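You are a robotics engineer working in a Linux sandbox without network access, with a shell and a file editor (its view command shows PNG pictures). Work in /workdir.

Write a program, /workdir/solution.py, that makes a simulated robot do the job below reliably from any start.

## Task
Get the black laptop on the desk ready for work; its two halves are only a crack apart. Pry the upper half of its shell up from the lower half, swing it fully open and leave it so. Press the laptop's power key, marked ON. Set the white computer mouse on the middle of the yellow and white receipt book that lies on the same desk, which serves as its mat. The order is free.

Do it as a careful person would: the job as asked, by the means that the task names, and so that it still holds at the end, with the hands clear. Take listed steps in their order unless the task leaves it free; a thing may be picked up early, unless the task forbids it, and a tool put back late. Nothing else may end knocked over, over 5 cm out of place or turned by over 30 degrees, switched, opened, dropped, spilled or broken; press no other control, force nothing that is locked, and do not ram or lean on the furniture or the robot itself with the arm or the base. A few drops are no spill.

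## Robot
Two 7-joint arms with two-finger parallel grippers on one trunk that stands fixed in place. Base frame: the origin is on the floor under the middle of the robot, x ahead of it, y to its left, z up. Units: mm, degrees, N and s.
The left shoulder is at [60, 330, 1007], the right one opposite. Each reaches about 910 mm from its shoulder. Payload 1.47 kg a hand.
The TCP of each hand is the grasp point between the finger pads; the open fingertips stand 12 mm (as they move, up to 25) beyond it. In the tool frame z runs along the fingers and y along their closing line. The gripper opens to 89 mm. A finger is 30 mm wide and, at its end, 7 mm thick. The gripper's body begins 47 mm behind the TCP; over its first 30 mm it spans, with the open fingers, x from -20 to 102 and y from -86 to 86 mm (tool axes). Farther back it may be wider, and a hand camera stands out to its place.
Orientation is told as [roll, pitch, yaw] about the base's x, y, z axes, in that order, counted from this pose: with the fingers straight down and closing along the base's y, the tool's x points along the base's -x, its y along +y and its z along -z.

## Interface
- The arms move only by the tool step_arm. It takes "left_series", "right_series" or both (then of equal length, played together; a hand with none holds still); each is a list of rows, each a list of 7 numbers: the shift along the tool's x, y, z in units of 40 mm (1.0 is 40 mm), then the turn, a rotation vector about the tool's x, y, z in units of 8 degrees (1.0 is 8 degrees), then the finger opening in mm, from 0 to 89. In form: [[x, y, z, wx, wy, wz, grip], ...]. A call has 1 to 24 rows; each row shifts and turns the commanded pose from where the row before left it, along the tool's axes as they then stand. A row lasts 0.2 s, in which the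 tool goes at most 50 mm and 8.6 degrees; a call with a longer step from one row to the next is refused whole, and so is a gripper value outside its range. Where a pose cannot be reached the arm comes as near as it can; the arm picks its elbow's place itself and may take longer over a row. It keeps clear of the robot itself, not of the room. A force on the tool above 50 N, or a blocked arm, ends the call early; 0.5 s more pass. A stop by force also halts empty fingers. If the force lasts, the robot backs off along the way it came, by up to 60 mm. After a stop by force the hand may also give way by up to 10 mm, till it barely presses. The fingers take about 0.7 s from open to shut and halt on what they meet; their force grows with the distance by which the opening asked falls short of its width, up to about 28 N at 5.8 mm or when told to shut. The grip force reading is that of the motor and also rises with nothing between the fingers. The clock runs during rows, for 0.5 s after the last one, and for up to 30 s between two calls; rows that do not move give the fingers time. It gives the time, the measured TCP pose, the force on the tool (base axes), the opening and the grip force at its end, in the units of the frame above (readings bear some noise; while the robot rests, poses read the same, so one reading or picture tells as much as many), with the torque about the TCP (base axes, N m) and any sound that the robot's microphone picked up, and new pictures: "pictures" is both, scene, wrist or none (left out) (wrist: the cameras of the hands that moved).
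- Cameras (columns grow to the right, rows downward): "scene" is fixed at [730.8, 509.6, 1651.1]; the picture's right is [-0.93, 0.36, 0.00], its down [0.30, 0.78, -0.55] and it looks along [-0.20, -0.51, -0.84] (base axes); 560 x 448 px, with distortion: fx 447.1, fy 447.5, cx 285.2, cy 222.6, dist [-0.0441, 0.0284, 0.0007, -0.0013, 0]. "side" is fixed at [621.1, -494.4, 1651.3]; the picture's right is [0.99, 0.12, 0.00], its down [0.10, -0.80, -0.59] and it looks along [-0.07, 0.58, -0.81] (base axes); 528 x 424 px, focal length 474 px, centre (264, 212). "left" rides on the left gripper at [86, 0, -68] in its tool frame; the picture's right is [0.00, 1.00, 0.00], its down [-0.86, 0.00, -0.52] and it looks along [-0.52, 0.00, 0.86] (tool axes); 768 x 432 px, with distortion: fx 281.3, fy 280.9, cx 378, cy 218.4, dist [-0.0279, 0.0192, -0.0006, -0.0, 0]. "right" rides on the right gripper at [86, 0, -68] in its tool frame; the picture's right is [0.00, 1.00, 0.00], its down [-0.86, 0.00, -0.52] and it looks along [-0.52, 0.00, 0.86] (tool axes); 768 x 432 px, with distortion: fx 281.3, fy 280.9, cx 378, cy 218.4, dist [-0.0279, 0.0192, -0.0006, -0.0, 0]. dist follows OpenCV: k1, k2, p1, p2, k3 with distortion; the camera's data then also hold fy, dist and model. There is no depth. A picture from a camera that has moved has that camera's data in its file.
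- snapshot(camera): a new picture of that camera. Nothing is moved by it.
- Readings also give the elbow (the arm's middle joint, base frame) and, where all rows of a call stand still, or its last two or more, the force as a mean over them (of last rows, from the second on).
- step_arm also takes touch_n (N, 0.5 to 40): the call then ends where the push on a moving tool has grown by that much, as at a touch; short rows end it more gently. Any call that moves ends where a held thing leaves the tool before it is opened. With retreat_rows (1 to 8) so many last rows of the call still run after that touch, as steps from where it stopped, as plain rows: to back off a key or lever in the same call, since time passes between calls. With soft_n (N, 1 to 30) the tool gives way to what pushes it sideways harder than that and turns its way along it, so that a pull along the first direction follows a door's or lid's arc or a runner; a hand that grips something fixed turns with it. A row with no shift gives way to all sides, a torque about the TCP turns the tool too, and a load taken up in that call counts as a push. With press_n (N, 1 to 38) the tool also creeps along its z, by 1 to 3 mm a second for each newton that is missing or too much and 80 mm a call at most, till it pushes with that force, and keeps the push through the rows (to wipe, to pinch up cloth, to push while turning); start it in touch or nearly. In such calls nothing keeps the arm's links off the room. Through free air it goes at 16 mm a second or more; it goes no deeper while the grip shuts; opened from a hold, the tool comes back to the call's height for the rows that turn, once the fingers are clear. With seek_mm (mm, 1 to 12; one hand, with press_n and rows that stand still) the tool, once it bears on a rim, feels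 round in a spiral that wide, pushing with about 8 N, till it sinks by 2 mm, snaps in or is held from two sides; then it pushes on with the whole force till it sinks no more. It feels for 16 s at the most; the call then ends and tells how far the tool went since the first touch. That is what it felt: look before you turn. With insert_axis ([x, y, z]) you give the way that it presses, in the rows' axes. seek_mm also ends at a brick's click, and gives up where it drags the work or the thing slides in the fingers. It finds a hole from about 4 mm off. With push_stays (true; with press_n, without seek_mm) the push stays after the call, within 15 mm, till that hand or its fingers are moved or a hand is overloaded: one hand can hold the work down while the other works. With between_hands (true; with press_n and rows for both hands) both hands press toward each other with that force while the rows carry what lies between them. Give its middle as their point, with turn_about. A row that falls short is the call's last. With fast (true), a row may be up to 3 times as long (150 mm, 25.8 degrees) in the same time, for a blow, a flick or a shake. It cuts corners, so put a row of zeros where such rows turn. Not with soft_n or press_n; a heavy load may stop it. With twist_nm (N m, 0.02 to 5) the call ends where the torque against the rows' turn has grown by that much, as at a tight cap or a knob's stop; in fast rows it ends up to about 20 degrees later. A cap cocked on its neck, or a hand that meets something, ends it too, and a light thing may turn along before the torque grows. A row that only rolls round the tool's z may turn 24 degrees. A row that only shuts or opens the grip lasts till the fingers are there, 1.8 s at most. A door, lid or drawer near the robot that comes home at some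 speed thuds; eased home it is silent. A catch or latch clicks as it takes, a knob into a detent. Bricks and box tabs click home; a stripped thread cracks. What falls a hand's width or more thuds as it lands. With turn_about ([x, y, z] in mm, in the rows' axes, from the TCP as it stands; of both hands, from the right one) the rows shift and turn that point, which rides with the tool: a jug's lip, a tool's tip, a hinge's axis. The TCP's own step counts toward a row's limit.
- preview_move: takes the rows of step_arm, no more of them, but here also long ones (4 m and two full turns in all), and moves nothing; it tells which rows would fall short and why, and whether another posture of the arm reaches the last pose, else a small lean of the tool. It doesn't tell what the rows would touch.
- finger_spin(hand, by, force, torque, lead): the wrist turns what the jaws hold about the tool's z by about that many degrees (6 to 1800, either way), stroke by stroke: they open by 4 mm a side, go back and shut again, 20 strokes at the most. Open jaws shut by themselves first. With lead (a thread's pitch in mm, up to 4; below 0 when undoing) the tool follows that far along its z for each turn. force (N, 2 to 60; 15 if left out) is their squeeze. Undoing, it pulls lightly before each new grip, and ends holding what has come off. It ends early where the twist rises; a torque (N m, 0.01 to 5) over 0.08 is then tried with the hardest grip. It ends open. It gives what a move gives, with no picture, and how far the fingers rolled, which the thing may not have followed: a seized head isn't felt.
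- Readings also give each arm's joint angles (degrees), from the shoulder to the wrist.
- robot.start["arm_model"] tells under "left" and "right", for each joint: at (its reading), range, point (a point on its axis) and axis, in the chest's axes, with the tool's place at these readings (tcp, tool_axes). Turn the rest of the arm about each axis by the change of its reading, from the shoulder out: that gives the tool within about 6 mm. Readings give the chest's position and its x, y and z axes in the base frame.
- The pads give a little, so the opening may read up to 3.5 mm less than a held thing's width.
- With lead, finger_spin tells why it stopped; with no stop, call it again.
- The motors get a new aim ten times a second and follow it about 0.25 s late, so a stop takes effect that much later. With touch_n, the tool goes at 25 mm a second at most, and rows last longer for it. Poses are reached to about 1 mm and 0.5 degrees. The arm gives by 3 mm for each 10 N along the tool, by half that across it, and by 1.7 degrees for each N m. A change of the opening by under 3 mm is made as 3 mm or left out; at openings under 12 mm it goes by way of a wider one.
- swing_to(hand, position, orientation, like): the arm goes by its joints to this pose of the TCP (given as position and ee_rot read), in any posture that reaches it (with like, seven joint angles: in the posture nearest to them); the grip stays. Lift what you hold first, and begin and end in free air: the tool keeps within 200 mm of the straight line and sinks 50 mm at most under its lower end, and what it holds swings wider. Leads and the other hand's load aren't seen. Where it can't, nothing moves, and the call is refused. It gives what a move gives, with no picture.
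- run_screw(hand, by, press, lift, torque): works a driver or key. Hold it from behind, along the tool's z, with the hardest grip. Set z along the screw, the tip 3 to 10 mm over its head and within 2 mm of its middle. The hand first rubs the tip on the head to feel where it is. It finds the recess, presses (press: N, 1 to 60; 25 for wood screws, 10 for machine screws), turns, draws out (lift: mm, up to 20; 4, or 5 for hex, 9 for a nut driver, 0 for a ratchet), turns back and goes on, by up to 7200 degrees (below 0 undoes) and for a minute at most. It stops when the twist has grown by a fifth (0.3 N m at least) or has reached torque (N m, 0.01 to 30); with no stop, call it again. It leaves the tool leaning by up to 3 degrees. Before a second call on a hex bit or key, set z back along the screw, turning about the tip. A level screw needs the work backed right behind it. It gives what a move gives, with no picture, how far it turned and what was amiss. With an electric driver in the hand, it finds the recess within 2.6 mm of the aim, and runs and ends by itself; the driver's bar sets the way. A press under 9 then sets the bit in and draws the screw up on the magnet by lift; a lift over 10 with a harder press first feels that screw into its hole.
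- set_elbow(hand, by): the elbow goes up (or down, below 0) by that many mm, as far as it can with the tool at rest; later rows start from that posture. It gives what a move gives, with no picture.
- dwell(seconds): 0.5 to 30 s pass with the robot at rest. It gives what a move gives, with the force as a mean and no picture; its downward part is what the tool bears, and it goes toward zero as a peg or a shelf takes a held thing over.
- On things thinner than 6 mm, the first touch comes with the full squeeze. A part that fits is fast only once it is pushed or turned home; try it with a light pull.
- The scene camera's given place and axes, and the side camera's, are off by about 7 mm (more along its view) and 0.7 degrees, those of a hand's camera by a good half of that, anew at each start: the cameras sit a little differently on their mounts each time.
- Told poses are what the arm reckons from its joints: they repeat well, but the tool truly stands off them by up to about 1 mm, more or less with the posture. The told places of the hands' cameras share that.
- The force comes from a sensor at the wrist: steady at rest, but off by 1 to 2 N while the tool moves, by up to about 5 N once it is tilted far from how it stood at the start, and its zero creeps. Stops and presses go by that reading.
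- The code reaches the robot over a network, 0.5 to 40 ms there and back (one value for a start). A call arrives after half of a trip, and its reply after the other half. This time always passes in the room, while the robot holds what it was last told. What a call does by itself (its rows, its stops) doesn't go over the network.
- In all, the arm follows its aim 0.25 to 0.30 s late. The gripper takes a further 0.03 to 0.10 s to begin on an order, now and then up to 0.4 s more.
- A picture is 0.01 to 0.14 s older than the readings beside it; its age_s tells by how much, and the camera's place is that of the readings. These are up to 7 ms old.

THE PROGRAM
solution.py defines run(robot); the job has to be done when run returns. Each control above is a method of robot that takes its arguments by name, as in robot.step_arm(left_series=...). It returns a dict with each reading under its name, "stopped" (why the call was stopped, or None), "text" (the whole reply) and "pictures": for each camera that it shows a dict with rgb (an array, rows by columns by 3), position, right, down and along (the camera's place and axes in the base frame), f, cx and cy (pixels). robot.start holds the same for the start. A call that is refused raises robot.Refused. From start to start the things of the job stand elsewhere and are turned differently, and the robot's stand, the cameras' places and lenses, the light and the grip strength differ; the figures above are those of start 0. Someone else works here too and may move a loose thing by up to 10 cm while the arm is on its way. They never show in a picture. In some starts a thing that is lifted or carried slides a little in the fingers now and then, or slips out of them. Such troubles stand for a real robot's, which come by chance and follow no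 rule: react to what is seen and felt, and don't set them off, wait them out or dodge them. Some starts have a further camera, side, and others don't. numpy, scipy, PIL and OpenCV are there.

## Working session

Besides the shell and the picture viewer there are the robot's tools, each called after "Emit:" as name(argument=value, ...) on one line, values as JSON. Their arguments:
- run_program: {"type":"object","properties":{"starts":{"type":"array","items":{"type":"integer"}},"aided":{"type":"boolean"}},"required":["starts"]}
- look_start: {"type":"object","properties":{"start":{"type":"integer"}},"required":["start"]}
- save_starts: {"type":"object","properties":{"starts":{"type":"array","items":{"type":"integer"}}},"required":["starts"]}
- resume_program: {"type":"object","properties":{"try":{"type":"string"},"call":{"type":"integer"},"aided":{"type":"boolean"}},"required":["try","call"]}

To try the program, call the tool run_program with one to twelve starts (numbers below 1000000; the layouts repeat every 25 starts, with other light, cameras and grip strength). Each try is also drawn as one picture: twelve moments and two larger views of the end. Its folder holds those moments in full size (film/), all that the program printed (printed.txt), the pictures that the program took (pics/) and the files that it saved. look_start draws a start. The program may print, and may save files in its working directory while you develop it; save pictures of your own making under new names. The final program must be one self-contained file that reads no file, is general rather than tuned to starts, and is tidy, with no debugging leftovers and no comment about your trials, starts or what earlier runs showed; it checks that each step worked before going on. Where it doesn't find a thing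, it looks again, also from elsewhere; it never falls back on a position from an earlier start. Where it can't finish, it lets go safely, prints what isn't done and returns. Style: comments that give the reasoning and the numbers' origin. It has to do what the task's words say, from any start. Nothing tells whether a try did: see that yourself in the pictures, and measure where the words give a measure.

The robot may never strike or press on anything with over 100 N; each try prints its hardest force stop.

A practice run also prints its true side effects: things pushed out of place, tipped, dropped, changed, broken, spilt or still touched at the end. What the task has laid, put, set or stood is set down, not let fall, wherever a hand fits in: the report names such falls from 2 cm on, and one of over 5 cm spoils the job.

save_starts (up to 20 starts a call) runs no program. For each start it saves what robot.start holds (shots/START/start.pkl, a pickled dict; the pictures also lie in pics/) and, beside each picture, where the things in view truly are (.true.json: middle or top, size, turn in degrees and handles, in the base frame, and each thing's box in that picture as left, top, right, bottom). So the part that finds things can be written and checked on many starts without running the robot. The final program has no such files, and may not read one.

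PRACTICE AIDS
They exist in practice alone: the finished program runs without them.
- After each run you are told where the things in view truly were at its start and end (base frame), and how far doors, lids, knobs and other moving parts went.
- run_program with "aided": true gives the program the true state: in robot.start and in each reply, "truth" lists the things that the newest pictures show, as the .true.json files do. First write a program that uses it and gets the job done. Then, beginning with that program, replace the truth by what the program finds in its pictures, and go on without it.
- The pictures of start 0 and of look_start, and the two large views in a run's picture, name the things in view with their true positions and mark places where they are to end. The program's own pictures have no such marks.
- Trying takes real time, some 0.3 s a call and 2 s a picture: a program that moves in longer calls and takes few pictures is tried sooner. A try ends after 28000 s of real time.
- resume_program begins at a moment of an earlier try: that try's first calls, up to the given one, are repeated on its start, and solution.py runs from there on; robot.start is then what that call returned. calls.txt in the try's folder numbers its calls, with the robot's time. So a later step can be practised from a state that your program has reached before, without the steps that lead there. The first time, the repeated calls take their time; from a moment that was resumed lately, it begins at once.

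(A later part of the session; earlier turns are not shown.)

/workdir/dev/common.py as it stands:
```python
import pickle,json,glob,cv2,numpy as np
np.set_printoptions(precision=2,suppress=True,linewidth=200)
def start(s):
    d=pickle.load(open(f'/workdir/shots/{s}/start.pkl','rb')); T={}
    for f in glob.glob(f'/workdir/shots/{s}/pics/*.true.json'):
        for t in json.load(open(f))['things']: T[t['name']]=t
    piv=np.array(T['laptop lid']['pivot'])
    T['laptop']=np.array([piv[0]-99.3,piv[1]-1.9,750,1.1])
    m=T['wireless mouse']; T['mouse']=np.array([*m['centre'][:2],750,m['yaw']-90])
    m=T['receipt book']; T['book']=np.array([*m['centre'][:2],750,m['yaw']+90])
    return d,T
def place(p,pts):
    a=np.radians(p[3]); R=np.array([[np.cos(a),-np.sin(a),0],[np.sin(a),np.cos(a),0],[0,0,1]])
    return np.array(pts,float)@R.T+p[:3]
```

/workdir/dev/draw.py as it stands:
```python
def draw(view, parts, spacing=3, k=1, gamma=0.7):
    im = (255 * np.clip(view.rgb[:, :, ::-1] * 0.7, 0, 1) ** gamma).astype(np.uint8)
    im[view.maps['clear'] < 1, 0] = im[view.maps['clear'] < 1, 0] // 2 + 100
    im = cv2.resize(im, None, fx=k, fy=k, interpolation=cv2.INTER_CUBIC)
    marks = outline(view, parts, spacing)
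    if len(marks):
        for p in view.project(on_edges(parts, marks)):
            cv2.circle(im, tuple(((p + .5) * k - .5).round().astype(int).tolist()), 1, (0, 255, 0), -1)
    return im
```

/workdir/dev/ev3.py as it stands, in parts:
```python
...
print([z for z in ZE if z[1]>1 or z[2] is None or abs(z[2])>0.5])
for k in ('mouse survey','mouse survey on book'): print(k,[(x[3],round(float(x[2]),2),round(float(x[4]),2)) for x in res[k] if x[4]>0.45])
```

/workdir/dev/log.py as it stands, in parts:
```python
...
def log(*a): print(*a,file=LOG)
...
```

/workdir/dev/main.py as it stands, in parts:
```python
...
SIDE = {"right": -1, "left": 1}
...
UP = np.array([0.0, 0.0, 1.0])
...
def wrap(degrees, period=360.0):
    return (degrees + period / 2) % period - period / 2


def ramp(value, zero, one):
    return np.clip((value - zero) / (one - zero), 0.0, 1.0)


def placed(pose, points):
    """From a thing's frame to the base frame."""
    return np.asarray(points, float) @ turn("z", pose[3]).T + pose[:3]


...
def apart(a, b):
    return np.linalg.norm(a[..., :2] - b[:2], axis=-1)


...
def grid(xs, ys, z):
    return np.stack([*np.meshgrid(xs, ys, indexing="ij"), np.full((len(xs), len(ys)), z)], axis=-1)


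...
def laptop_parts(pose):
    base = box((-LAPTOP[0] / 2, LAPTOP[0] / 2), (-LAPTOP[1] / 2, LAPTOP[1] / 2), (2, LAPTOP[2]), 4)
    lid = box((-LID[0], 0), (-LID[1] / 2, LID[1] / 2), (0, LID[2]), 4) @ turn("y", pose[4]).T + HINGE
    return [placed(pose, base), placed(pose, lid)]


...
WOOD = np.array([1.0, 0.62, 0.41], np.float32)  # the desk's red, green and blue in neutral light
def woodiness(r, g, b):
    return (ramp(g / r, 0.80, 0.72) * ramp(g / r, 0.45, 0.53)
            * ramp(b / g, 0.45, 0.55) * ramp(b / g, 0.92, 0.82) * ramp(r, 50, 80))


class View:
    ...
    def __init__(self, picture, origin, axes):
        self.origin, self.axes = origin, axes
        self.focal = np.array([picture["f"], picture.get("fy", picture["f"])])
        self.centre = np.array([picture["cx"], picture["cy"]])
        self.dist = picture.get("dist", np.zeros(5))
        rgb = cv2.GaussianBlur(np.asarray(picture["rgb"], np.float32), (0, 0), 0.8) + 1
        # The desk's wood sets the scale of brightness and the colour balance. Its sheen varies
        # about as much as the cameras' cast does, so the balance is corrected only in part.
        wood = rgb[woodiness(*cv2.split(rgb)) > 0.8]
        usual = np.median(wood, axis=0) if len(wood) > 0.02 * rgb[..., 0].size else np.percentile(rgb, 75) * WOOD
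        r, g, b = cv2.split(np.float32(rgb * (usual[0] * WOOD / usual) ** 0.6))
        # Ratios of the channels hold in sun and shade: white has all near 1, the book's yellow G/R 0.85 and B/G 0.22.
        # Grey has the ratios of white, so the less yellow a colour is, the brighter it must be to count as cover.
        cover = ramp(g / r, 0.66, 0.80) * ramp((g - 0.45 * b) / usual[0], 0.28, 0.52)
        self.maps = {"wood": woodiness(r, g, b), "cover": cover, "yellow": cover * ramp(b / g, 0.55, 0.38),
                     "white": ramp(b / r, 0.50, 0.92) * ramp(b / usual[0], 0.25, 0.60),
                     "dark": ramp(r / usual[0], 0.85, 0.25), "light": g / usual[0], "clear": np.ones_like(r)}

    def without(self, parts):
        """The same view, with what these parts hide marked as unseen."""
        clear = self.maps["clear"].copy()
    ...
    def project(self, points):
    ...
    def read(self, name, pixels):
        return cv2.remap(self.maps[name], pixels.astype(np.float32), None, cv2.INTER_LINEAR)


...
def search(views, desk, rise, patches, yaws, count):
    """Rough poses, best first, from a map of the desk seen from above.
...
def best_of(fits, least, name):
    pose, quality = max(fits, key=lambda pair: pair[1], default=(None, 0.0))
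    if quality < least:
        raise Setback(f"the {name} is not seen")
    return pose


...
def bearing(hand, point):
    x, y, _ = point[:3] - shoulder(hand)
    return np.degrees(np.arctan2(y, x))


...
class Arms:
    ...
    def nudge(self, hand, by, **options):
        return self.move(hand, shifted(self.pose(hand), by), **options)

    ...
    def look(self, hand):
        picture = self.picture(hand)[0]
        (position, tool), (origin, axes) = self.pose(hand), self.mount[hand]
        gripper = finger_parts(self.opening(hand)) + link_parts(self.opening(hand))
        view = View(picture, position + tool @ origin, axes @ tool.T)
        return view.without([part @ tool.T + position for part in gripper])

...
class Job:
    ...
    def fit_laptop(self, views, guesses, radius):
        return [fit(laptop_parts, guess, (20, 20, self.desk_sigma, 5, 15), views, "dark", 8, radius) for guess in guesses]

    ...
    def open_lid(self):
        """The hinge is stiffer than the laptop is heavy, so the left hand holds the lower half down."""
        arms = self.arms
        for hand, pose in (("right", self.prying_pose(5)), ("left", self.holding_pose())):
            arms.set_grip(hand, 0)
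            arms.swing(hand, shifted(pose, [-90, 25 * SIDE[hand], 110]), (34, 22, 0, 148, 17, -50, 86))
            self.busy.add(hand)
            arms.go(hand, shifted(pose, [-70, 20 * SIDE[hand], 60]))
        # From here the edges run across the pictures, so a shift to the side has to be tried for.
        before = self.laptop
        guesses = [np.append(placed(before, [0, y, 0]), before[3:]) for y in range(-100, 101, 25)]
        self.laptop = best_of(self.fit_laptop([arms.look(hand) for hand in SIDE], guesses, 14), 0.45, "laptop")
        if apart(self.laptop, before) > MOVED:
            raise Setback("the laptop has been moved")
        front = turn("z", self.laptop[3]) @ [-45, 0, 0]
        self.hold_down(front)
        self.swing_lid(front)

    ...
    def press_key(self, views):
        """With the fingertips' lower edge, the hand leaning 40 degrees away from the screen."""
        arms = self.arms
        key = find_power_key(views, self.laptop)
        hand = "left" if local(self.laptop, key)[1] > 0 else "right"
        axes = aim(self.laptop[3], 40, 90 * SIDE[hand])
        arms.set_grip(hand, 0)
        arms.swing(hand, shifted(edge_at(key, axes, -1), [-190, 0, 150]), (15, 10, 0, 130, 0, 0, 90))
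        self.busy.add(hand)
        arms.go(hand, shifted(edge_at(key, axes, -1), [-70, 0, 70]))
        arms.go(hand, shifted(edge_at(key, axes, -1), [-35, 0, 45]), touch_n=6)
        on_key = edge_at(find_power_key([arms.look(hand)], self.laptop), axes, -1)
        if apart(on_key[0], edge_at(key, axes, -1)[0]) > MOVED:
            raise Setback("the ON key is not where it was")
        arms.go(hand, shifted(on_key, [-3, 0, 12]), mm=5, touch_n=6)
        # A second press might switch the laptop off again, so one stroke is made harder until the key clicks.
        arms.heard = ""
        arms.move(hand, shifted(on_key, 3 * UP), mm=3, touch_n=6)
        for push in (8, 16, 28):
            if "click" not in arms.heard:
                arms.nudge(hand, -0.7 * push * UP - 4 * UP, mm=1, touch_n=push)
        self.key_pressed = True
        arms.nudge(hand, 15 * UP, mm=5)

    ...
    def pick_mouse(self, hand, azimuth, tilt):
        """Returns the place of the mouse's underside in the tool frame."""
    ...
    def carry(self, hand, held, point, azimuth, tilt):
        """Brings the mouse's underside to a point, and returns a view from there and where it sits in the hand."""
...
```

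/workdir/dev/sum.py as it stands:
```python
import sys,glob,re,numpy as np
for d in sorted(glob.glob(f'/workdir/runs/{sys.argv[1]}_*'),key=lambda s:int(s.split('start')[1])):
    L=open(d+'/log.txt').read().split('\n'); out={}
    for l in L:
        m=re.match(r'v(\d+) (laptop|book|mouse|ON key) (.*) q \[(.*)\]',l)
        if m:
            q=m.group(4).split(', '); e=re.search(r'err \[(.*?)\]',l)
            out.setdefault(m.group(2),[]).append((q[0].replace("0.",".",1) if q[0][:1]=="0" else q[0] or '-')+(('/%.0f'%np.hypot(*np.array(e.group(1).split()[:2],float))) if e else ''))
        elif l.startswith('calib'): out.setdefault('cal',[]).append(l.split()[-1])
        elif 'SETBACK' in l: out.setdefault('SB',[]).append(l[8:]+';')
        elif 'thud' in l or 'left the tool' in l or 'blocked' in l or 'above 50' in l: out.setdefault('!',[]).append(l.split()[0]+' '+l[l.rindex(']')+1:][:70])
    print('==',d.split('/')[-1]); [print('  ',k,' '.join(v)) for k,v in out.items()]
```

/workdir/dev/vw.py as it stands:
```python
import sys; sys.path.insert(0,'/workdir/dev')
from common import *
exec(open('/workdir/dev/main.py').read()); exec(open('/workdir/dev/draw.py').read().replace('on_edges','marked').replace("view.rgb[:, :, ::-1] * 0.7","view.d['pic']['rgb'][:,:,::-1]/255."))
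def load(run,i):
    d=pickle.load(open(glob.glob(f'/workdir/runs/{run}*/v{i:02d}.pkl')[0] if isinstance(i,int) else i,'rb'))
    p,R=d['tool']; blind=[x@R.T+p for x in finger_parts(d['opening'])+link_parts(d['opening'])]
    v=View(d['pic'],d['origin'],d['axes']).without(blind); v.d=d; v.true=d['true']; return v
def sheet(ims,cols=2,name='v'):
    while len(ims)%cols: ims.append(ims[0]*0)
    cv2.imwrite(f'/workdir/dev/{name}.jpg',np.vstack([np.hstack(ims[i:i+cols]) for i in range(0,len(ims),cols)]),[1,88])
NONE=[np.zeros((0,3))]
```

```bash
cd /workdir && grep -h "^v03 laptop" runs/01[3-8]_*/log.txt | cut -c1-150 | awk '{print}' | sed 's/v03 laptop//' | tail -50; python - <<'E'
exec(open('dev/vw.py').read())
ims=[]
import re
l=[x for x in open('runs/018_start1008/log.txt') if x.startswith('v03 laptop')][0]
p=np.array(re.search(r'\[(.*?)\]',l).group(1).split(),float)
for i in (2,3):
    v=load('018_start1008',i)
    ims.append(draw(v,laptop_parts(p)))
    ims.append(np.uint8(np.dstack([v.maps['dark']]*3)*255))
sheet(ims)
E
```

```text
 [671.1 -16.5 747.5   1.1   9.8] err [ 1.6 -2.6 -2.5 -0.1 -0.2] q [0.84, 0.83, 0.83, 0.63, 0.54]
 [670.3 -14.7 749.8   1.    9.5] err [ 0.8 -0.8 -0.2 -0.1 -0.5] q [0.86, 0.86, 0.86, 0.85, 0.53]
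 [720.  -65.9 749.5   1.    9. ] err [ 0.5 -1.9 -0.5 -0.1 -1. ] q [0.81, 0.8, 0.76, 0.64, 0.57]
 [720.7 -14.7 749.2   1.    9.5] err [ 1.1 -0.8 -0.8 -0.1 -0.5] q [0.86, 0.86, 0.86, 0.59, 0.58]
 [718.2 -14.8 751.    1.2   8.7] err [-1.4 -0.8  1.   0.  -1.3] q [0.63, 0.62, 0.61, 0.5, 0.42]
 [671.2 -16.2 749.    0.9  10.3] err [ 1.7 -2.2 -1.  -0.2  0.3] q [0.84, 0.84, 0.67, 0.66, 0.52]
 [720.1 -14.5 749.3   1.3   9.2] err [ 0.6 -0.5 -0.7  0.2 -0.8] q [0.81, 0.79, 0.79, 0.62, 0.59]
 [720.8  33.3 749.4   1.    9.9] err [ 1.3 -2.8 -0.6 -0.1 -0.1] q [0.85, 0.85, 0.85, 0.62, 0.52]
 [720.4  34.  748.3   1.   10.2] err [ 0.9 -2.  -1.7 -0.1  0.2] q [0.84, 0.84, 0.84, 0.77, 0.59]
 [719.1  -5.5 749.7   1.    9.2] err [-0.4  8.5 -0.3 -0.1 -0.8] q [0.67, 0.66, 0.64, 0.51, 0.47]
 [670.3 -15.2 750.7   1.3   9.3] err [ 0.8 -1.2  0.7  0.2 -0.7] q [0.82, 0.82, 0.76, 0.76, 0.48]
 [670.  -15.3 750.    1.2   9.6] err [ 0.5 -1.3 -0.   0.1 -0.4] q [0.88, 0.78, 0.67, 0.58, 0.51]
 [720.3  34.4 749.4   1.1   9.9] err [ 0.8 -1.7 -0.6 -0.1 -0.1] q [0.83, 0.82, 0.82, 0.82, 0.66]
 [720.8  33.6 749.6   1.   10. ] err [ 1.3 -2.5 -0.4 -0.1 -0. ] q [0.85, 0.85, 0.85, 0.79, 0.54]
 [719.8  -8.1 749.4   1.4   9.8] err [ 0.3  5.9 -0.6  0.2 -0.2] q [0.77, 0.75, 0.75, 0.74, 0.51]
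 [720.3 -16.2 749.2   1.2   9.6] err [ 0.8 -2.3 -0.8  0.  -0.4] q [0.86, 0.86, 0.86, 0.86, 0.58]
 [720.4 -16.  750.6   1.    9.3] err [ 0.8 -2.1  0.6 -0.1 -0.7] q [0.84, 0.83, 0.83, 0.76, 0.55]
 [670.7 -15.9 749.4   1.1   9.6] err [ 1.2 -2.  -0.6 -0.  -0.4] q [0.9, 0.89, 0.66, 0.55, 0.55]
 [670.5  33.6 749.2   1.1   9.8] err [ 0.9 -2.5 -0.8 -0.1 -0.2] q [0.8, 0.8, 0.79, 0.79, 0.72]
 [720.8 -15.2 749.5   0.9   9.5] err [ 1.3 -1.3 -0.5 -0.2 -0.5] q [0.87, 0.83, 0.65, 0.6, 0.56]
 [720.3  34.1 749.2   1.1   9.8] err [ 0.7 -1.9 -0.8 -0.  -0.2] q [0.88, 0.88, 0.88, 0.62, 0.57]
 [670.4  35.4 748.6   1.5   9.2] err [ 0.9 -0.6 -1.4  0.3 -0.8] q [0.75, 0.74, 0.74, 0.73, 0.52]
 [720.9 -17.  748.8   0.8  10.1] err [ 1.4 -3.1 -1.2 -0.3  0.1] q [0.83, 0.83, 0.83, 0.66, 0.63]
 [669.7 -13.8 749.6   1.3   9.9] err [ 0.1  0.2 -0.4  0.1 -0.1] q [0.77, 0.77, 0.77, 0.76, 0.54]
 [669.8 -15.3 749.5   1.2   9.1] err [ 0.3 -1.3 -0.5  0.1 -0.9] q [0.77, 0.71, 0.66, 0.6, 0.51]
 [721.  -66.1 749.1   1.4   9.6] err [ 1.5 -2.2 -0.9  0.3 -0.4] q [0.87, 0.87, 0.86, 0.78, 0.57]
 [720.7 -14.7 748.3   1.4   9.1] err [ 1.2 -0.8 -1.7  0.2 -0.9] q [0.82, 0.8, 0.65, 0.55, 0.5]
 [720.7 -15.2 750.1   1.4   8.7] err [ 1.2 -1.2  0.1  0.3 -1.3] q [0.74, 0.7, 0.55, 0.54, 0.54]
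 [671.5 -16.7 748.2   1.2   9.6] err [ 1.9 -2.8 -1.8  0.  -0.4] q [0.87, 0.87, 0.66, 0.66, 0.57]
 [721.  -16.9 748.5   0.9  10.2] err [ 1.5 -3.  -1.5 -0.3  0.2] q [0.83, 0.83, 0.83, 0.67, 0.62]
 [670.6 -16.2 749.1   1.1   9.4] err [ 1.1 -2.2 -0.9 -0.1 -0.6] q [0.83, 0.82, 0.68, 0.59, 0.57]
 [720.2 -14.5 748.9   1.4   9. ] err [ 0.7 -0.5 -1.1  0.3 -1. ] q [0.73, 0.69, 0.58, 0.56, 0.55]
 [671.2 -16.6 748.7   1.2   9.5] err [ 1.6 -2.6 -1.3  0.1 -0.5] q [0.85, 0.84, 0.84, 0.62, 0.59]
 [670.3  -1.9 748.8   1.2   9.9] err [ 0.8 12.1 -1.2  0.1 -0.1] q [0.78, 0.76, 0.73, 0.73, 0.57]
 [720.8  34.  749.4   0.9   9.7] err [ 1.2 -2.  -0.6 -0.2 -0.3] q [0.88, 0.87, 0.87, 0.75, 0.58]
 [719.8 -16.7 749.3   1.1   9.8] err [ 0.3 -2.7 -0.7 -0.1 -0.2] q [0.79, 0.79, 0.74, 0.72, 0.55]
 [669.9 -15.6 750.8   0.9   9. ] err [ 0.3 -1.7  0.8 -0.2 -1. ] q [0.78, 0.78, 0.77, 0.77, 0.55]
```

View /workdir/dev/v.jpg

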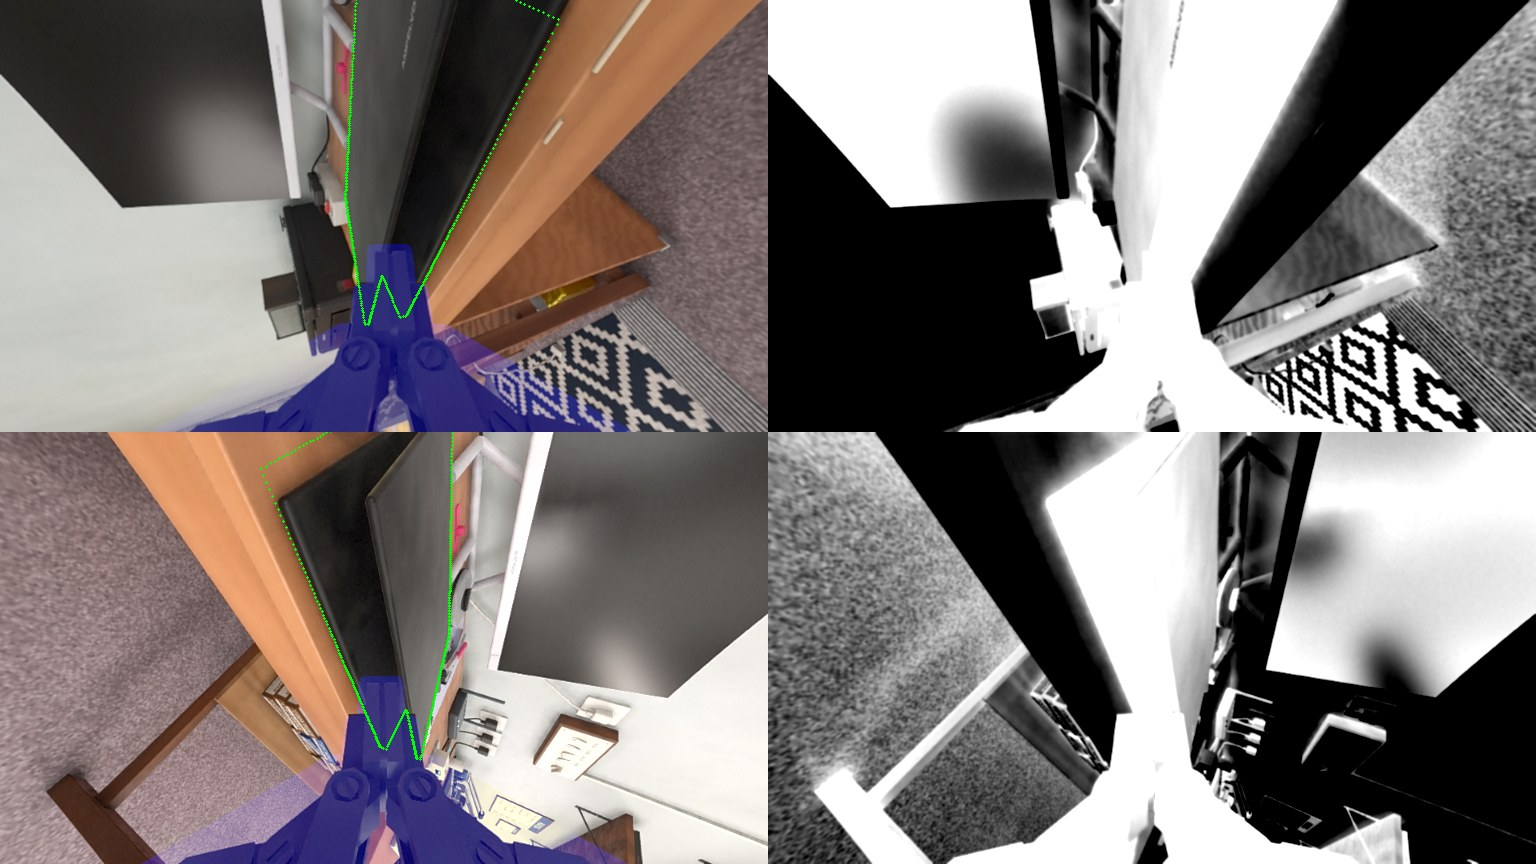

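```bash
cd /workdir && python - <<'E'
s=open('dev/main.py').read()
def rep(old,new):
    global s
    assert s.count(old)==1,old
    s=s.replace(old,new)
rep('''        # From here the edges run across the pictures, so a shift to the side has to be tried for.
        before = self.laptop
        guesses = [np.append(placed(before, [0, y, 0]), before[3:]) for y in range(-100, 101, 25)]
        self.laptop = best_of(self.fit_laptop([arms.look(hand) for hand in SIDE], guesses, 14), 0.45, "laptop")
''','''        # From here few edges tell of a shift to the side, so it is tried for, and has to fit clearly better.
        before = self.laptop
        guesses = [np.append(placed(before, [0, y, 0]), before[3:]) for y in range(-100, 101, 25)]
        fits = [(pose, quality - 0.1 * ramp(apart(pose, before), 4, 12))
                for pose, quality in self.fit_laptop([arms.look(hand) for hand in SIDE], guesses, 14)]
        self.laptop = best_of(fits, 0.4, "laptop")
''')
rep('[-190, 0, 150]','[-130, 0, 120]')
open('dev/main.py','w').write(s)
E
python - <<'E'
exec(open('/workdir/dev/vw.py').read())
import re
class R: start={}
for d in ['018_start1008','015_start16','014_start5','013_start5','016_start24']:
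    b=np.array(re.search(r'\[(.*?)\]',[x for x in open(f'/workdir/runs/{d}/log.txt') if x.startswith('v01 laptop')][0]).group(1).split(),float)
    vs=[load(d,2),load(d,3)]; T=vs[1].true['laptop']; J=Job(R); out=[]
    for off in (0,20,-30,60):
        before=b+[0,off,0,0,0]
        guesses = [np.append(placed(before, [0, y, 0]), before[3:]) for y in range(-100, 101, 25)]
        fits = [(pose, quality - 0.1 * ramp(apart(pose, before), 4, 12)) for pose, quality in J.fit_laptop(vs, guesses, 14)]
        p,q=max(fits,key=lambda f:f[1]); out.append((off,(p-T)[:2].round(1).tolist(),round(float(q),2)))
    print(d,out)
E
```

```text
018_start1008 [(0, [0.2, -1.0], 0.74), (20, [-0.1, 26.7], 0.69), (-30, [0.1, 9.3], 0.66), (60, [0.6, 11.5], 0.69)]
015_start16 [(0, [-0.1, -1.8], 0.74), (20, [0.2, 8.2], 0.71), (-30, [0.2, 6.6], 0.66), (60, [0.2, 8.2], 0.7)]
014_start5 [(0, [-0.5, 7.9], 0.67), (20, [-0.7, -0.8], 0.55), (-30, [-0.7, -0.8], 0.54), (60, [-0.5, 8.4], 0.57)]
013_start5 [(0, [-1.4, -0.8], 0.63), (20, [-1.4, -0.7], 0.52), (-30, [-1.3, -0.8], 0.52), (60, [-1.2, 9.9], 0.53)]
016_start24 [(0, [0.9, -0.6], 0.75), (20, [0.9, -0.6], 0.66), (-30, [0.9, -0.6], 0.66), (60, [0.9, -0.6], 0.64)]
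```

```bash
cd /workdir && cat > dev/paper.py <<'E'

import os
S=int(os.getcwd().split('start')[-1])
P={1101:(5,-290),1105:(40,-305),1108:(-10,-250)}[S]
_mm=Job.move_mouse; DONE=[False]
def move_mouse(self,views):
    if DONE[0]: return _mm(self,views)
    m=self.mouse; az=wrap(m[3]-bearing('right',m),180)+bearing('right',m)
    held=self.pick_mouse('right',az,0)
    self.arms.nudge('right',14*UP,mm=4)
    p=placed(self.laptop,[*P,14])
    self.carry('right',held,p,10,0)
    DONE[0]=True
Job.move_mouse=move_mouse
E
cat dev/main.py dev/log.py dev/paper.py > solution.py
```

```text
(no output)
```

Emit:
run_program(starts=[1101,1105,1108], aided=true)

```text
start 1101: the program ran to its end; ended at 248 s after 199 calls; force stops 0; side effects: none; picture: runs/019_start1101/film.png
truly, at the start (base frame, mm): laptop lid middle [668.0, -14.0, 784.0], turned to 10.0 degrees (shut 0.0, open 95.0); wireless mouse middle [605.0, -292.0, 760.0], turned 8.0 degrees; receipt book middle [610.0, 248.0, 755.0], turned -94.0 degrees
truly, at the end (base frame, mm): laptop lid middle [787.0, -6.0, 866.0], turned to 95.0 degrees (shut 0.0, open 95.0); laptop power key middle [763.0, -127.0, 760.0], slid to -0.0 (shut 0.0, open 2.0); wireless mouse middle [695.0, -304.0, 760.0], turned 99.0 degrees; receipt book middle [610.0, 248.0, 755.0], turned -94.0 degrees; printer power key middle [711.0, 396.0, 864.0], slid to -0.0 (shut 0.0, open 2.0); printer copy key middle [737.0, 396.0, 864.0], slid to -0.0 (shut 0.0, open 2.0); keyboard a key middle [534.0, -512.0, 764.0], slid to -0.0 (shut 0.0, open 2.0); keyboard q key middle [556.0, -507.0, 764.0], slid to -0.0 (shut 0.0, open 2.0); keyboard z key middle [513.0, -520.0, 764.0], slid to -0.0 (shut 0.0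, open 2.0); keyboard one key middle [577.0, -500.0, 764.0], slid to -0.0 (shut 0.0, open 2.0); printer test page key middle [763.0, 396.0, 864.0], slid to -0.0 (shut 0.0, open 2.0); left mouse button middle [719.0, -287.0, 775.0], slid to -0.0 (shut 0.0, open 2.0); keyboard s key middle [534.0, -532.0, 764.0], slid to -0.0 (shut 0.0, open 2.0); keyboard w key middle [556.0, -527.0, 764.0], slid to -0.0 (shut 0.0, open 2.0); keyboard esc key middle [598.0, -508.0, 764.0], slid to -0.0 (shut 0.0, open 2.0); keyboard two key middle [577.0, -520.0, 764.0], slid to -0.0 (shut 0.0, open 2.0)
truly, parts that move: laptop lid turns from 0 (shut) to 95 (open) degrees: 10 at the start, 9.8 to 95 on the way, 95 at the end; left mouse button slides from 0 (shut) to 2 (open) mm: -0 at the start, -0 to -0 on the way, -0 at the end; computer power key slides from 0 (shut) to 2 (open) mm: -0 at the start, -0 to -0 on the way, -0 at the end; computer screen turns from -6 (shut) to 8 (open) degrees: -0 at the start, -0 to -0 on the way, -0 at the end; printer power key slides from 0 (shut) to 2 (open) mm: -0 at the start, -0 to -0 on the way, -0 at the end; printer copy key slides from 0 (shut) to 2 (open) mm: -0 at the start, -0 to -0 on the way, -0 at the end; printer test page key slides from 0 (shut) to 2 (open) mm: -0 at the start, -0 to -0 on the way, -0 at the end; printer head cleaning key slides from 0 (shut) to 2 (open) mm: -0 at the start, -0 to -0 on the way, -0 at the end
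Looking again: the mouse is not seen.
Looking again: the mouse is not seen.
Looking again: the mouse is not seen.
Looking again: the mouse is not seen.
Looking again: the mouse is not seen.
Looking again: the mouse is not seen.
Looking again: the mouse is not seen.
Looking again: the mouse is not seen.
Looking again: the mouse is not seen.
Looking again: the mouse is not seen.
Looking again: the mouse is not seen.
Looking again: the mouse is not seen.
Looking again: the mouse is not seen.
Looking again: the mouse is not seen.
Looking again: the mouse is not seen.
Looking again: the mouse is not seen.
Looking again: the mouse is not seen.
Not done: the mouse is not on the middle of the book.

start 1105: the program ran to its end; ended at 247 s after 197 calls; force stops 0; side effects: none; picture: runs/019_start1105/film.png
truly, at the start (base frame, mm): laptop lid middle [718.0, -14.0, 784.0], turned to 10.0 degrees (shut 0.0, open 95.0); wireless mouse middle [660.0, -265.0, 760.0], turned -12.0 degrees; receipt book middle [710.0, 235.0, 755.0], turned 0.0 degrees
truly, at the end (base frame, mm): laptop lid middle [831.0, -9.0, 866.0], turned to 95.0 degrees (shut 0.0, open 95.0); laptop power key middle [804.0, -130.0, 760.0], slid to -0.0 (shut 0.0, open 2.0); wireless mouse middle [772.0, -315.0, 763.0], turned -79.0 degrees; receipt book middle [710.0, 235.0, 755.0], turned 0.0 degrees; printer power key middle [761.0, 396.0, 864.0], slid to -0.0 (shut 0.0, open 2.0); keyboard z key middle [563.0, -520.0, 764.0], slid to -0.0 (shut 0.0, open 2.0); keyboard a key middle [584.0, -512.0, 764.0], slid to -0.0 (shut 0.0, open 2.0); keyboard q key middle [606.0, -507.0, 764.0], slid to -0.0 (shut 0.0, open 2.0); keyboard one key middle [627.0, -500.0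, 764.0], slid to -0.0 (shut 0.0, open 2.0); printer copy key middle [787.0, 396.0, 864.0], slid to -0.0 (shut 0.0, open 2.0); keyboard x key middle [563.0, -540.0, 764.0], slid to -0.0 (shut 0.0, open 2.0); keyboard s key middle [584.0, -532.0, 764.0], slid to -0.0 (shut 0.0, open 2.0); left mouse button middle [747.0, -332.0, 775.0], slid to -0.0 (shut 0.0, open 2.0); keyboard w key middle [606.0, -527.0, 764.0], slid to -0.0 (shut 0.0, open 2.0); keyboard two key middle [627.0, -520.0, 764.0], slid to -0.0 (shut 0.0, open 2.0); keyboard esc key middle [648.0, -508.0, 764.0], slid to -0.0 (shut 0.0, open 2.0)
truly, parts that move: laptop lid turns from 0 (shut) to 95 (open) degrees: 10 at the start, 9.8 to 95 on the way, 95 at the end; left mouse button slides from 0 (shut) to 2 (open) mm: -0 at the start, -0 to -0 on the way, -0 at the end; computer power key slides from 0 (shut) to 2 (open) mm: -0 at the start, -0 to -0 on the way, -0 at the end; computer screen turns from -6 (shut) to 8 (open) degrees: -0 at the start, -0 to -0 on the way, -0 at the end; printer power key slides from 0 (shut) to 2 (open) mm: -0 at the start, -0 to -0 on the way, -0 at the end; printer copy key slides from 0 (shut) to 2 (open) mm: -0 at the start, -0 to -0 on the way, -0 at the end; printer test page key slides from 0 (shut) to 2 (open) mm: -0 at the start, -0 to -0 on the way, -0 at the end; printer head cleaning key slides from 0 (shut) to 2 (open) mm: -0 at the start, -0 to -0 on the way, -0 at the end
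Looking again: the mouse is not seen.
Looking again: the mouse is not seen.
Looking again: the mouse is not seen.
Looking again: the mouse is not seen.
Looking again: the mouse is not seen.
Looking again: the mouse is not seen.
Looking again: the mouse is not seen.
Looking again: the mouse is not seen.
Looking again: the mouse is not seen.
Looking again: the mouse is not seen.
Looking again: the mouse is not seen.
Looking again: the mouse is not seen.
Looking again: the mouse is not seen.
Looking again: the mouse is not seen.
Looking again: the mouse is not seen.
Looking again: the mouse is not seen.
Looking again: the mouse is not seen.
Not done: the mouse is not on the middle of the book.

start 1108: the program ran to its end; ended at 278 s after 198 calls; force stops 0; side effects: none; picture: runs/019_start1108/film.png
truly, at the start (base frame, mm): laptop lid middle [668.0, -14.0, 784.0], turned to 10.0 degrees (shut 0.0, open 95.0); wireless mouse middle [650.0, -257.0, 760.0], turned 144.0 degrees; receipt book middle [660.0, 235.0, 755.0], turned 0.0 degrees
truly, at the end (base frame, mm): laptop lid middle [789.0, -2.0, 866.0], turned to 95.0 degrees (shut 0.0, open 95.0); laptop power key middle [767.0, -124.0, 760.0], slid to -0.0 (shut 0.0, open 2.0); wireless mouse middle [661.0, 234.0, 770.0], turned 132.0 degrees; receipt book middle [660.0, 235.0, 755.0], turned 0.0 degrees; left mouse button middle [672.0, 261.0, 784.0], slid to -0.0 (shut 0.0, open 2.0); laptop z key middle [679.0, 78.0, 760.0], slid to -0.0 (shut 0.0, open 2.0); laptop x key middle [681.0, 57.0, 760.0], slid to -0.0 (shut 0.0, open 2.0); laptop space key middle [647.0, -13.0, 760.0], slid to -0.0 (shut 0.0, open 2.0); laptop a key middle [699.0, 85.0, 760.0], slid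 to -0.0 (shut 0.0, open 2.0); laptop m key middle [688.0, -45.0, 760.0], slid to -0.0 (shut 0.0, open 2.0); laptop c key middle [682.0, 37.0, 760.0], slid to -0.0 (shut 0.0, open 2.0); laptop s key middle [701.0, 65.0, 760.0], slid to -0.0 (shut 0.0, open 2.0); laptop l key middle [711.0, -78.0, 760.0], slid to -0.0 (shut 0.0, open 2.0); laptop q key middle [719.0, 93.0, 760.0], slid to -0.0 (shut 0.0, open 2.0); laptop n key middle [687.0, -24.0, 760.0], slid to -0.0 (shut 0.0, open 2.0); laptop k key middle [710.0, -58.0, 760.0], slid to -0.0 (shut 0.0, open 2.0)
truly, parts that move: laptop lid turns from 0 (shut) to 95 (open) degrees: 10 at the start, 9.8 to 95 on the way, 95 at the end; left mouse button slides from 0 (shut) to 2 (open) mm: -0 at the start, -0 to -0 on the way, -0 at the end; computer power key slides from 0 (shut) to 2 (open) mm: -0 at the start, -0 to -0 on the way, -0 at the end; computer screen turns from -6 (shut) to 8 (open) degrees: -0 at the start, -0 to -0 on the way, -0 at the end; printer power key slides from 0 (shut) to 2 (open) mm: -0 at the start, -0 to -0 on the way, -0 at the end; printer copy key slides from 0 (shut) to 2 (open) mm: -0 at the start, -0 to -0 on the way, -0 at the end; printer test page key slides from 0 (shut) to 2 (open) mm: -0 at the start, -0 to -0 on the way, -0 at the end; printer head cleaning key slides from 0 (shut) to 2 (open) mm: -0 at the start, -0 to -0 on the way, -0 at the end
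Looking again: the mouse slipped out of the fingers.
Looking again: the mouse slipped out of the fingers.
The laptop is open and on, and the mouse is on the book.
```

```bash
cd /workdir && python dev/sum.py 019 | grep "==\|mouse\|!" | cut -c1-200; python - <<'E'
exec(open('dev/vw.py').read())
import re
ims=[]
for s in (1101,1105):
    ids=[int(l[1:3]) for l in open(f'/workdir/runs/019_start{s}/log.txt') if re.match(r'v\d+ mouse',l)]
    for i in (ids[3]-1,ids[4]-1):
        v=load(f'019_start{s}',i); im=draw(v,NONE,gamma=1.0)
        c=v.project(v.true['mouse'][None,:3])[0].astype(int); x0=int(np.clip(c[0]-128,0,512)); y0=int(np.clip(c[1]-90,0,432-160))
        rgb=cv2.GaussianBlur(v.d['pic']['rgb'].astype(np.float32),(0,0),0.8)+1
        br=np.uint8(255*ramp(rgb[...,2]/rgb[...,0],0.85,1.35))
        ims.append(cv2.resize(im[y0:y0+160,x0:x0+256],None,fx=2.4,fy=2.4)); ims.append(cv2.resize(np.dstack([br]*3)[y0:y0+160,x0:x0+256],None,fx=2.4,fy=2.4))
sheet(ims)
# statistics: b/r of mouse and of paper in survey views, after the program's balance
rows=[]
for d in sorted(glob.glob('/workdir/runs/01[3-9]_*')):
    ids=[int(l[1:3]) for l in open(d+'/log.txt') if re.match(r'v\d+ mouse',l)]
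    v=load(0,f'{d}/v{ids[0]-1:02d}.pkl'); T=v.true
    rgb=cv2.GaussianBlur(v.d['pic']['rgb'].astype(np.float32),(0,0),0.8)+1
    wood = rgb[woodiness(*cv2.split(rgb)) > 0.8]; usual=np.median(wood,axis=0)
    k=(usual[0]*WOOD/usual)
    def at(P):
        px=v.project(P).astype(int).reshape(-1,2); c=rgb[px[:,1].clip(0,431),px[:,0].clip(0,767)]; return c
    l=T['laptop'].copy(); l[3]=1
    m=at(placed(T['mouse'],grid(np.linspace(-35,35,9),np.linspace(-14,14,5),20)))
    p=at(placed(l,grid(np.linspace(35,80,9),np.linspace(-330,-300,5),0)))
    f=lambda c,e:np.percentile((c*k**e)[:,2]/(c*k**e)[:,0],[10,50,90])
    rows.append([*f(m,0),*f(p,0),*f(m,.6),*f(p,.6),*f(m,1),*f(p,1)])
r=np.array(rows); np.set_printoptions(precision=2,linewidth=200)
print(r.min(0)); print(np.median(r,0)); print(r.max(0)); print((r[:,4]/r[:,1]).round(2))
E
```

```text
== 019_start1101
   mouse .94/1 .95/1 .79/1 .51/0 .54/1 .51/0 .51/0 .54/0 .52/1 .51/0 .54/1 .49/0 .51/1 .54/1 .49/0 .52/0 .54/0 .51/0 .51/0 .54/1
   SB the mouse is not seen; the mouse is not seen; the mouse is not seen; the mouse is not seen; the mouse is not seen; the mouse is not seen; the mouse is not seen; the mouse is not seen; the mouse 
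== 019_start1105
   mouse .87/2 .94/1 .93/1 .43/69 .43/65 .4/71 .43/69 .41/65 .4/70 .42/3 .43/238 .43/244 .43/68 .46/65 .41/245 .44/69 .43/240 .43/244 .44/69 .43/240
   SB the mouse is not seen; the mouse is not seen; the mouse is not seen; the mouse is not seen; the mouse is not seen; the mouse is not seen; the mouse is not seen; the mouse is not seen; the mouse 
== 019_start1108
   mouse .79/2 .98/0 .99/0 .6/1 .65/0 .69/1 .57/2 .57/1 .57/1 .69/1 .74/2 .72/1 1.01/0
   ! 132.5  stopped in row 8 (right hand): the held thing left the tool; the comm 199.4  stopped in row 9 (right hand): the held thing left the tool; the comm
   SB the mouse slipped out of the fingers; the mouse slipped out of the fingers;
[0.73 0.89 0.9  1.05 1.05 1.05 0.82 0.98 1.   1.06 1.07 1.11 0.88 0.96 0.98 1.04 1.05 1.09]
[0.95 0.97 1.   1.13 1.13 1.14 0.99 1.02 1.03 1.19 1.19 1.2  1.03 1.05 1.06 1.23 1.23 1.24]
[1.11 1.13 1.15 1.33 1.33 1.34 1.07 1.08 1.1  1.27 1.28 1.28 1.09 1.12 1.18 1.31 1.32 1.32]
[1.17 1.19 1.17 1.17 1.18 1.18 1.09 1.18 1.17 1.18 1.2  1.16 1.18 1.18 1.18 1.17 1.17 1.18 1.17 1.14 1.19 1.17 1.18 1.19 1.18 1.09 1.17 1.17 1.14 1.19 1.17 1.18 1.15 1.19 1.18 1.2  1.18 1.17 1.2
 1.17]
```

View /workdir/dev/v.jpg

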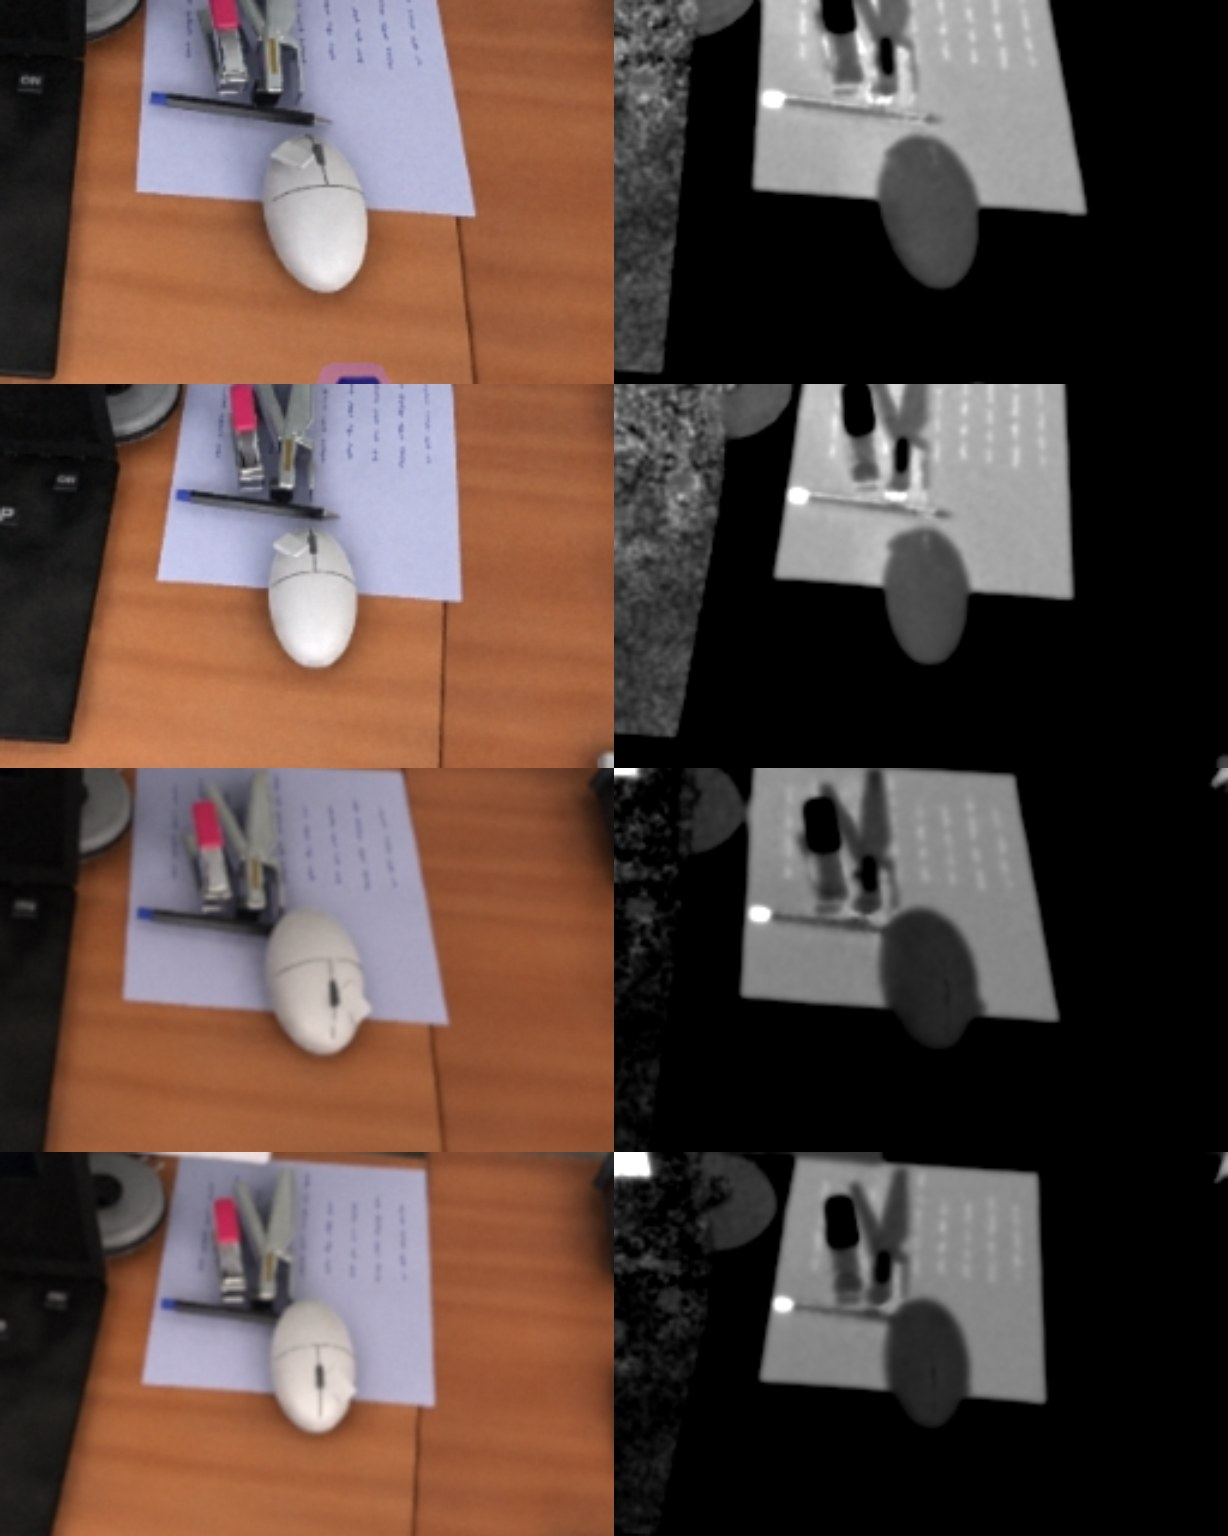

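```bash
cd /workdir && python - <<'E'
s=open('dev/main.py').read()
def rep(old,new):
    global s
    assert s.count(old)==1,old
    s=s.replace(old,new)
rep('''        # Ratios of the channels hold in sun and shade: white has all near 1, the book's yellow G/R 0.85 and B/G 0.22.
        # Grey has the ratios of white, so the less yellow a colour is, the brighter it must be to count as cover.
        cover = ramp(g / r, 0.66, 0.80) * ramp((g - 0.45 * b) / usual[0], 0.28, 0.52)
        self.maps = {"wood": woodiness(r, g, b), "cover": cover, "yellow": cover * ramp(b / g, 0.55, 0.38),
                     "white": ramp(b / r, 0.50, 0.92) * ramp(b / usual[0], 0.25, 0.60),
                     "dark": ramp(r / usual[0], 0.85, 0.25), "light": g / usual[0], "clear": np.ones_like(r)}
''','''        # Ratios of the channels hold in sun and shade: white has all near 1, the book's yellow G/R 0.85 and B/G 0.22.
        # Grey has the ratios of white, so the less yellow a colour is, the brighter it must be to count as cover.
        cover = ramp(g / r, 0.66, 0.80) * ramp((g - 0.45 * b) / usual[0], 0.28, 0.52)
        # Pale blue paper, at B/R 1.2, counts half, so that the mouse has an outline on it.
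        white = (ramp(b / r, 0.50, 0.92) - 0.5 * ramp(b / r, 1.06, 1.20)) * ramp(b / usual[0], 0.25, 0.60)
        self.maps = {"wood": woodiness(r, g, b), "cover": cover, "yellow": cover * ramp(b / g, 0.55, 0.38),
                     "white": white, "dark": ramp(r / usual[0], 0.85, 0.25),
                     "light": g / usual[0], "clear": np.ones_like(r)}
''')
open('dev/main.py','w').write(s)
E
sed -i 's/^print(\[z for z in ZE.*/print([z for z in ZE if z[2] is None or abs(z[2])>2.2 or z[3]<0.7])/; s/if x\[4\]>0.45\])/if x[4]>0.66 or x[2]<0.66])/' dev/ev3.py
(python dev/ev3.py main.py '01[89]_*' > /tmp/a.txt &  python dev/ev3.py main.py '01[2-6]_*' > /tmp/b.txt; wait); cat /tmp/a.txt /tmp/b.txt | grep -v "^laptop"
```

```text
book survey 73 med 2.3 yaw max 0.6 worst [('018_start1004:19', 5.4), ('018_start1004:27', 5.0), ('018_start1010:28', 4.2)] lowq [('018_start1002:20', 0.88), ('018_start1011:20', 0.89)] rival 0.55 margin 0.38
mouse survey 60 med 2.1 yaw max 10.5 worst [('019_start1105:31', 8.2), ('019_start1105:25', 8.1), ('019_start1105:45', 7.5)] lowq [('019_start1105:31', 0.58), ('019_start1105:19', 0.58)] rival 0.46 margin 0.14
mouse close 60 med 1.2 yaw max 2.6 worst [('018_start1006:14', 3.2), ('018_start1008:24', 3.1), ('018_start1008:25', 3.0)] lowq [('018_start1010:22', 0.57), ('018_start1002:22', 0.67)] rival -1.00 margin 1.57
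mouse survey on book 13 med 3.2 yaw max 2.2 worst [('018_start1010:28', 7.7), ('018_start1004:27', 6.7), ('018_start1000:14', 6.0)] lowq [('018_start1002:28', 0.75), ('018_start1000:29', 0.9)] rival 0.71 margin 0.21
book carry 9 med 2.0 yaw max 0.5 worst [('018_start1010:26', 3.3), ('018_start1011:18', 3.2), ('018_start1006:22', 2.4)] lowq [('018_start1004:25', 0.75), ('018_start1008:29', 0.78)] rival 0.89 margin 0.05
[('018_start1002:22', 10, -1.4, 0.67), ('018_start1004:20', 5, -3.1, 0.93), ('018_start1004:21', 5, -2.6, 0.93), ('018_start1008:24', 6, -2.4, 0.93), ('018_start1009:20', 5, -2.5, 0.93), ('018_start1010:21', 5, 1.0, 0.67), ('018_start1010:22', 5, 1.1, 0.57)]
mouse survey [('018_start1002:8', 0.62, 0.4), ('019_start1105:13', 0.6, 0.4), ('019_start1105:15', 0.65, 0.43), ('019_start1105:17', 0.61, 0.35), ('019_start1105:19', 0.58, 0.43), ('019_start1105:23', 0.63, 0.38), ('019_start1105:25', 0.62, 0.41), ('019_start1105:29', 0.6, 0.43), ('019_start1105:31', 0.58, 0.44), ('019_start1105:33', 0.6, 0.45), ('019_start1105:35', 0.63, 0.41), ('019_start1105:37', 0.61, 0.38), ('019_start1105:41', 0.58, 0.38), ('019_start1105:43', 0.6, 0.41), ('019_start1105:45', 0.62, 0.43)]
mouse survey on book [('018_start1010:28', 0.93, 0.71)]
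book survey 93 med 2.2 yaw max 0.9 worst [('012_start11:21', 5.0), ('016_start24:18', 4.3), ('016_start24:26', 4.2)] lowq [('013_start4:19', 0.67), ('013_start5:35', 0.73)] rival 0.52 margin 0.25
mouse survey 67 med 1.8 yaw max 4.8 worst [('015_start16:12', 3.4), ('015_start16:8', 3.2), ('015_start17:13', 3.1)] lowq [('013_start2:8', 0.71), ('014_start12:17', 0.72)] rival 0.46 margin 0.29
mouse close 127 med 0.9 yaw max 3.1 worst [('013_start6:10', inf), ('015_start20:14', 2.6), ('015_start18:10', 2.3)] lowq [('013_start6:10', 0.0), ('015_start17:15', 0.75)] rival -1.00 margin 1.00
book carry 36 med 1.0 yaw max 0.7 worst [('012_start11:18', 10.2), ('012_start11:19', 9.9), ('013_start6:18', 9.5)] lowq [('012_start0:14', 0.7), ('015_start17:19', 0.75)] rival 0.80 margin 0.00
mouse survey on book 26 med 1.7 yaw max 3.1 worst [('012_start11:21', 5.0), ('016_start24:26', 3.7), ('015_start16:20', 3.5)] lowq [('014_start9:32', 0.81), ('016_start23:21', 0.84)] rival 0.69 margin 0.18
[('013_start6:10', 0, None, 0.0)]
mouse survey []
mouse survey on book [('013_start5:35', 0.87, 0.69)]
```

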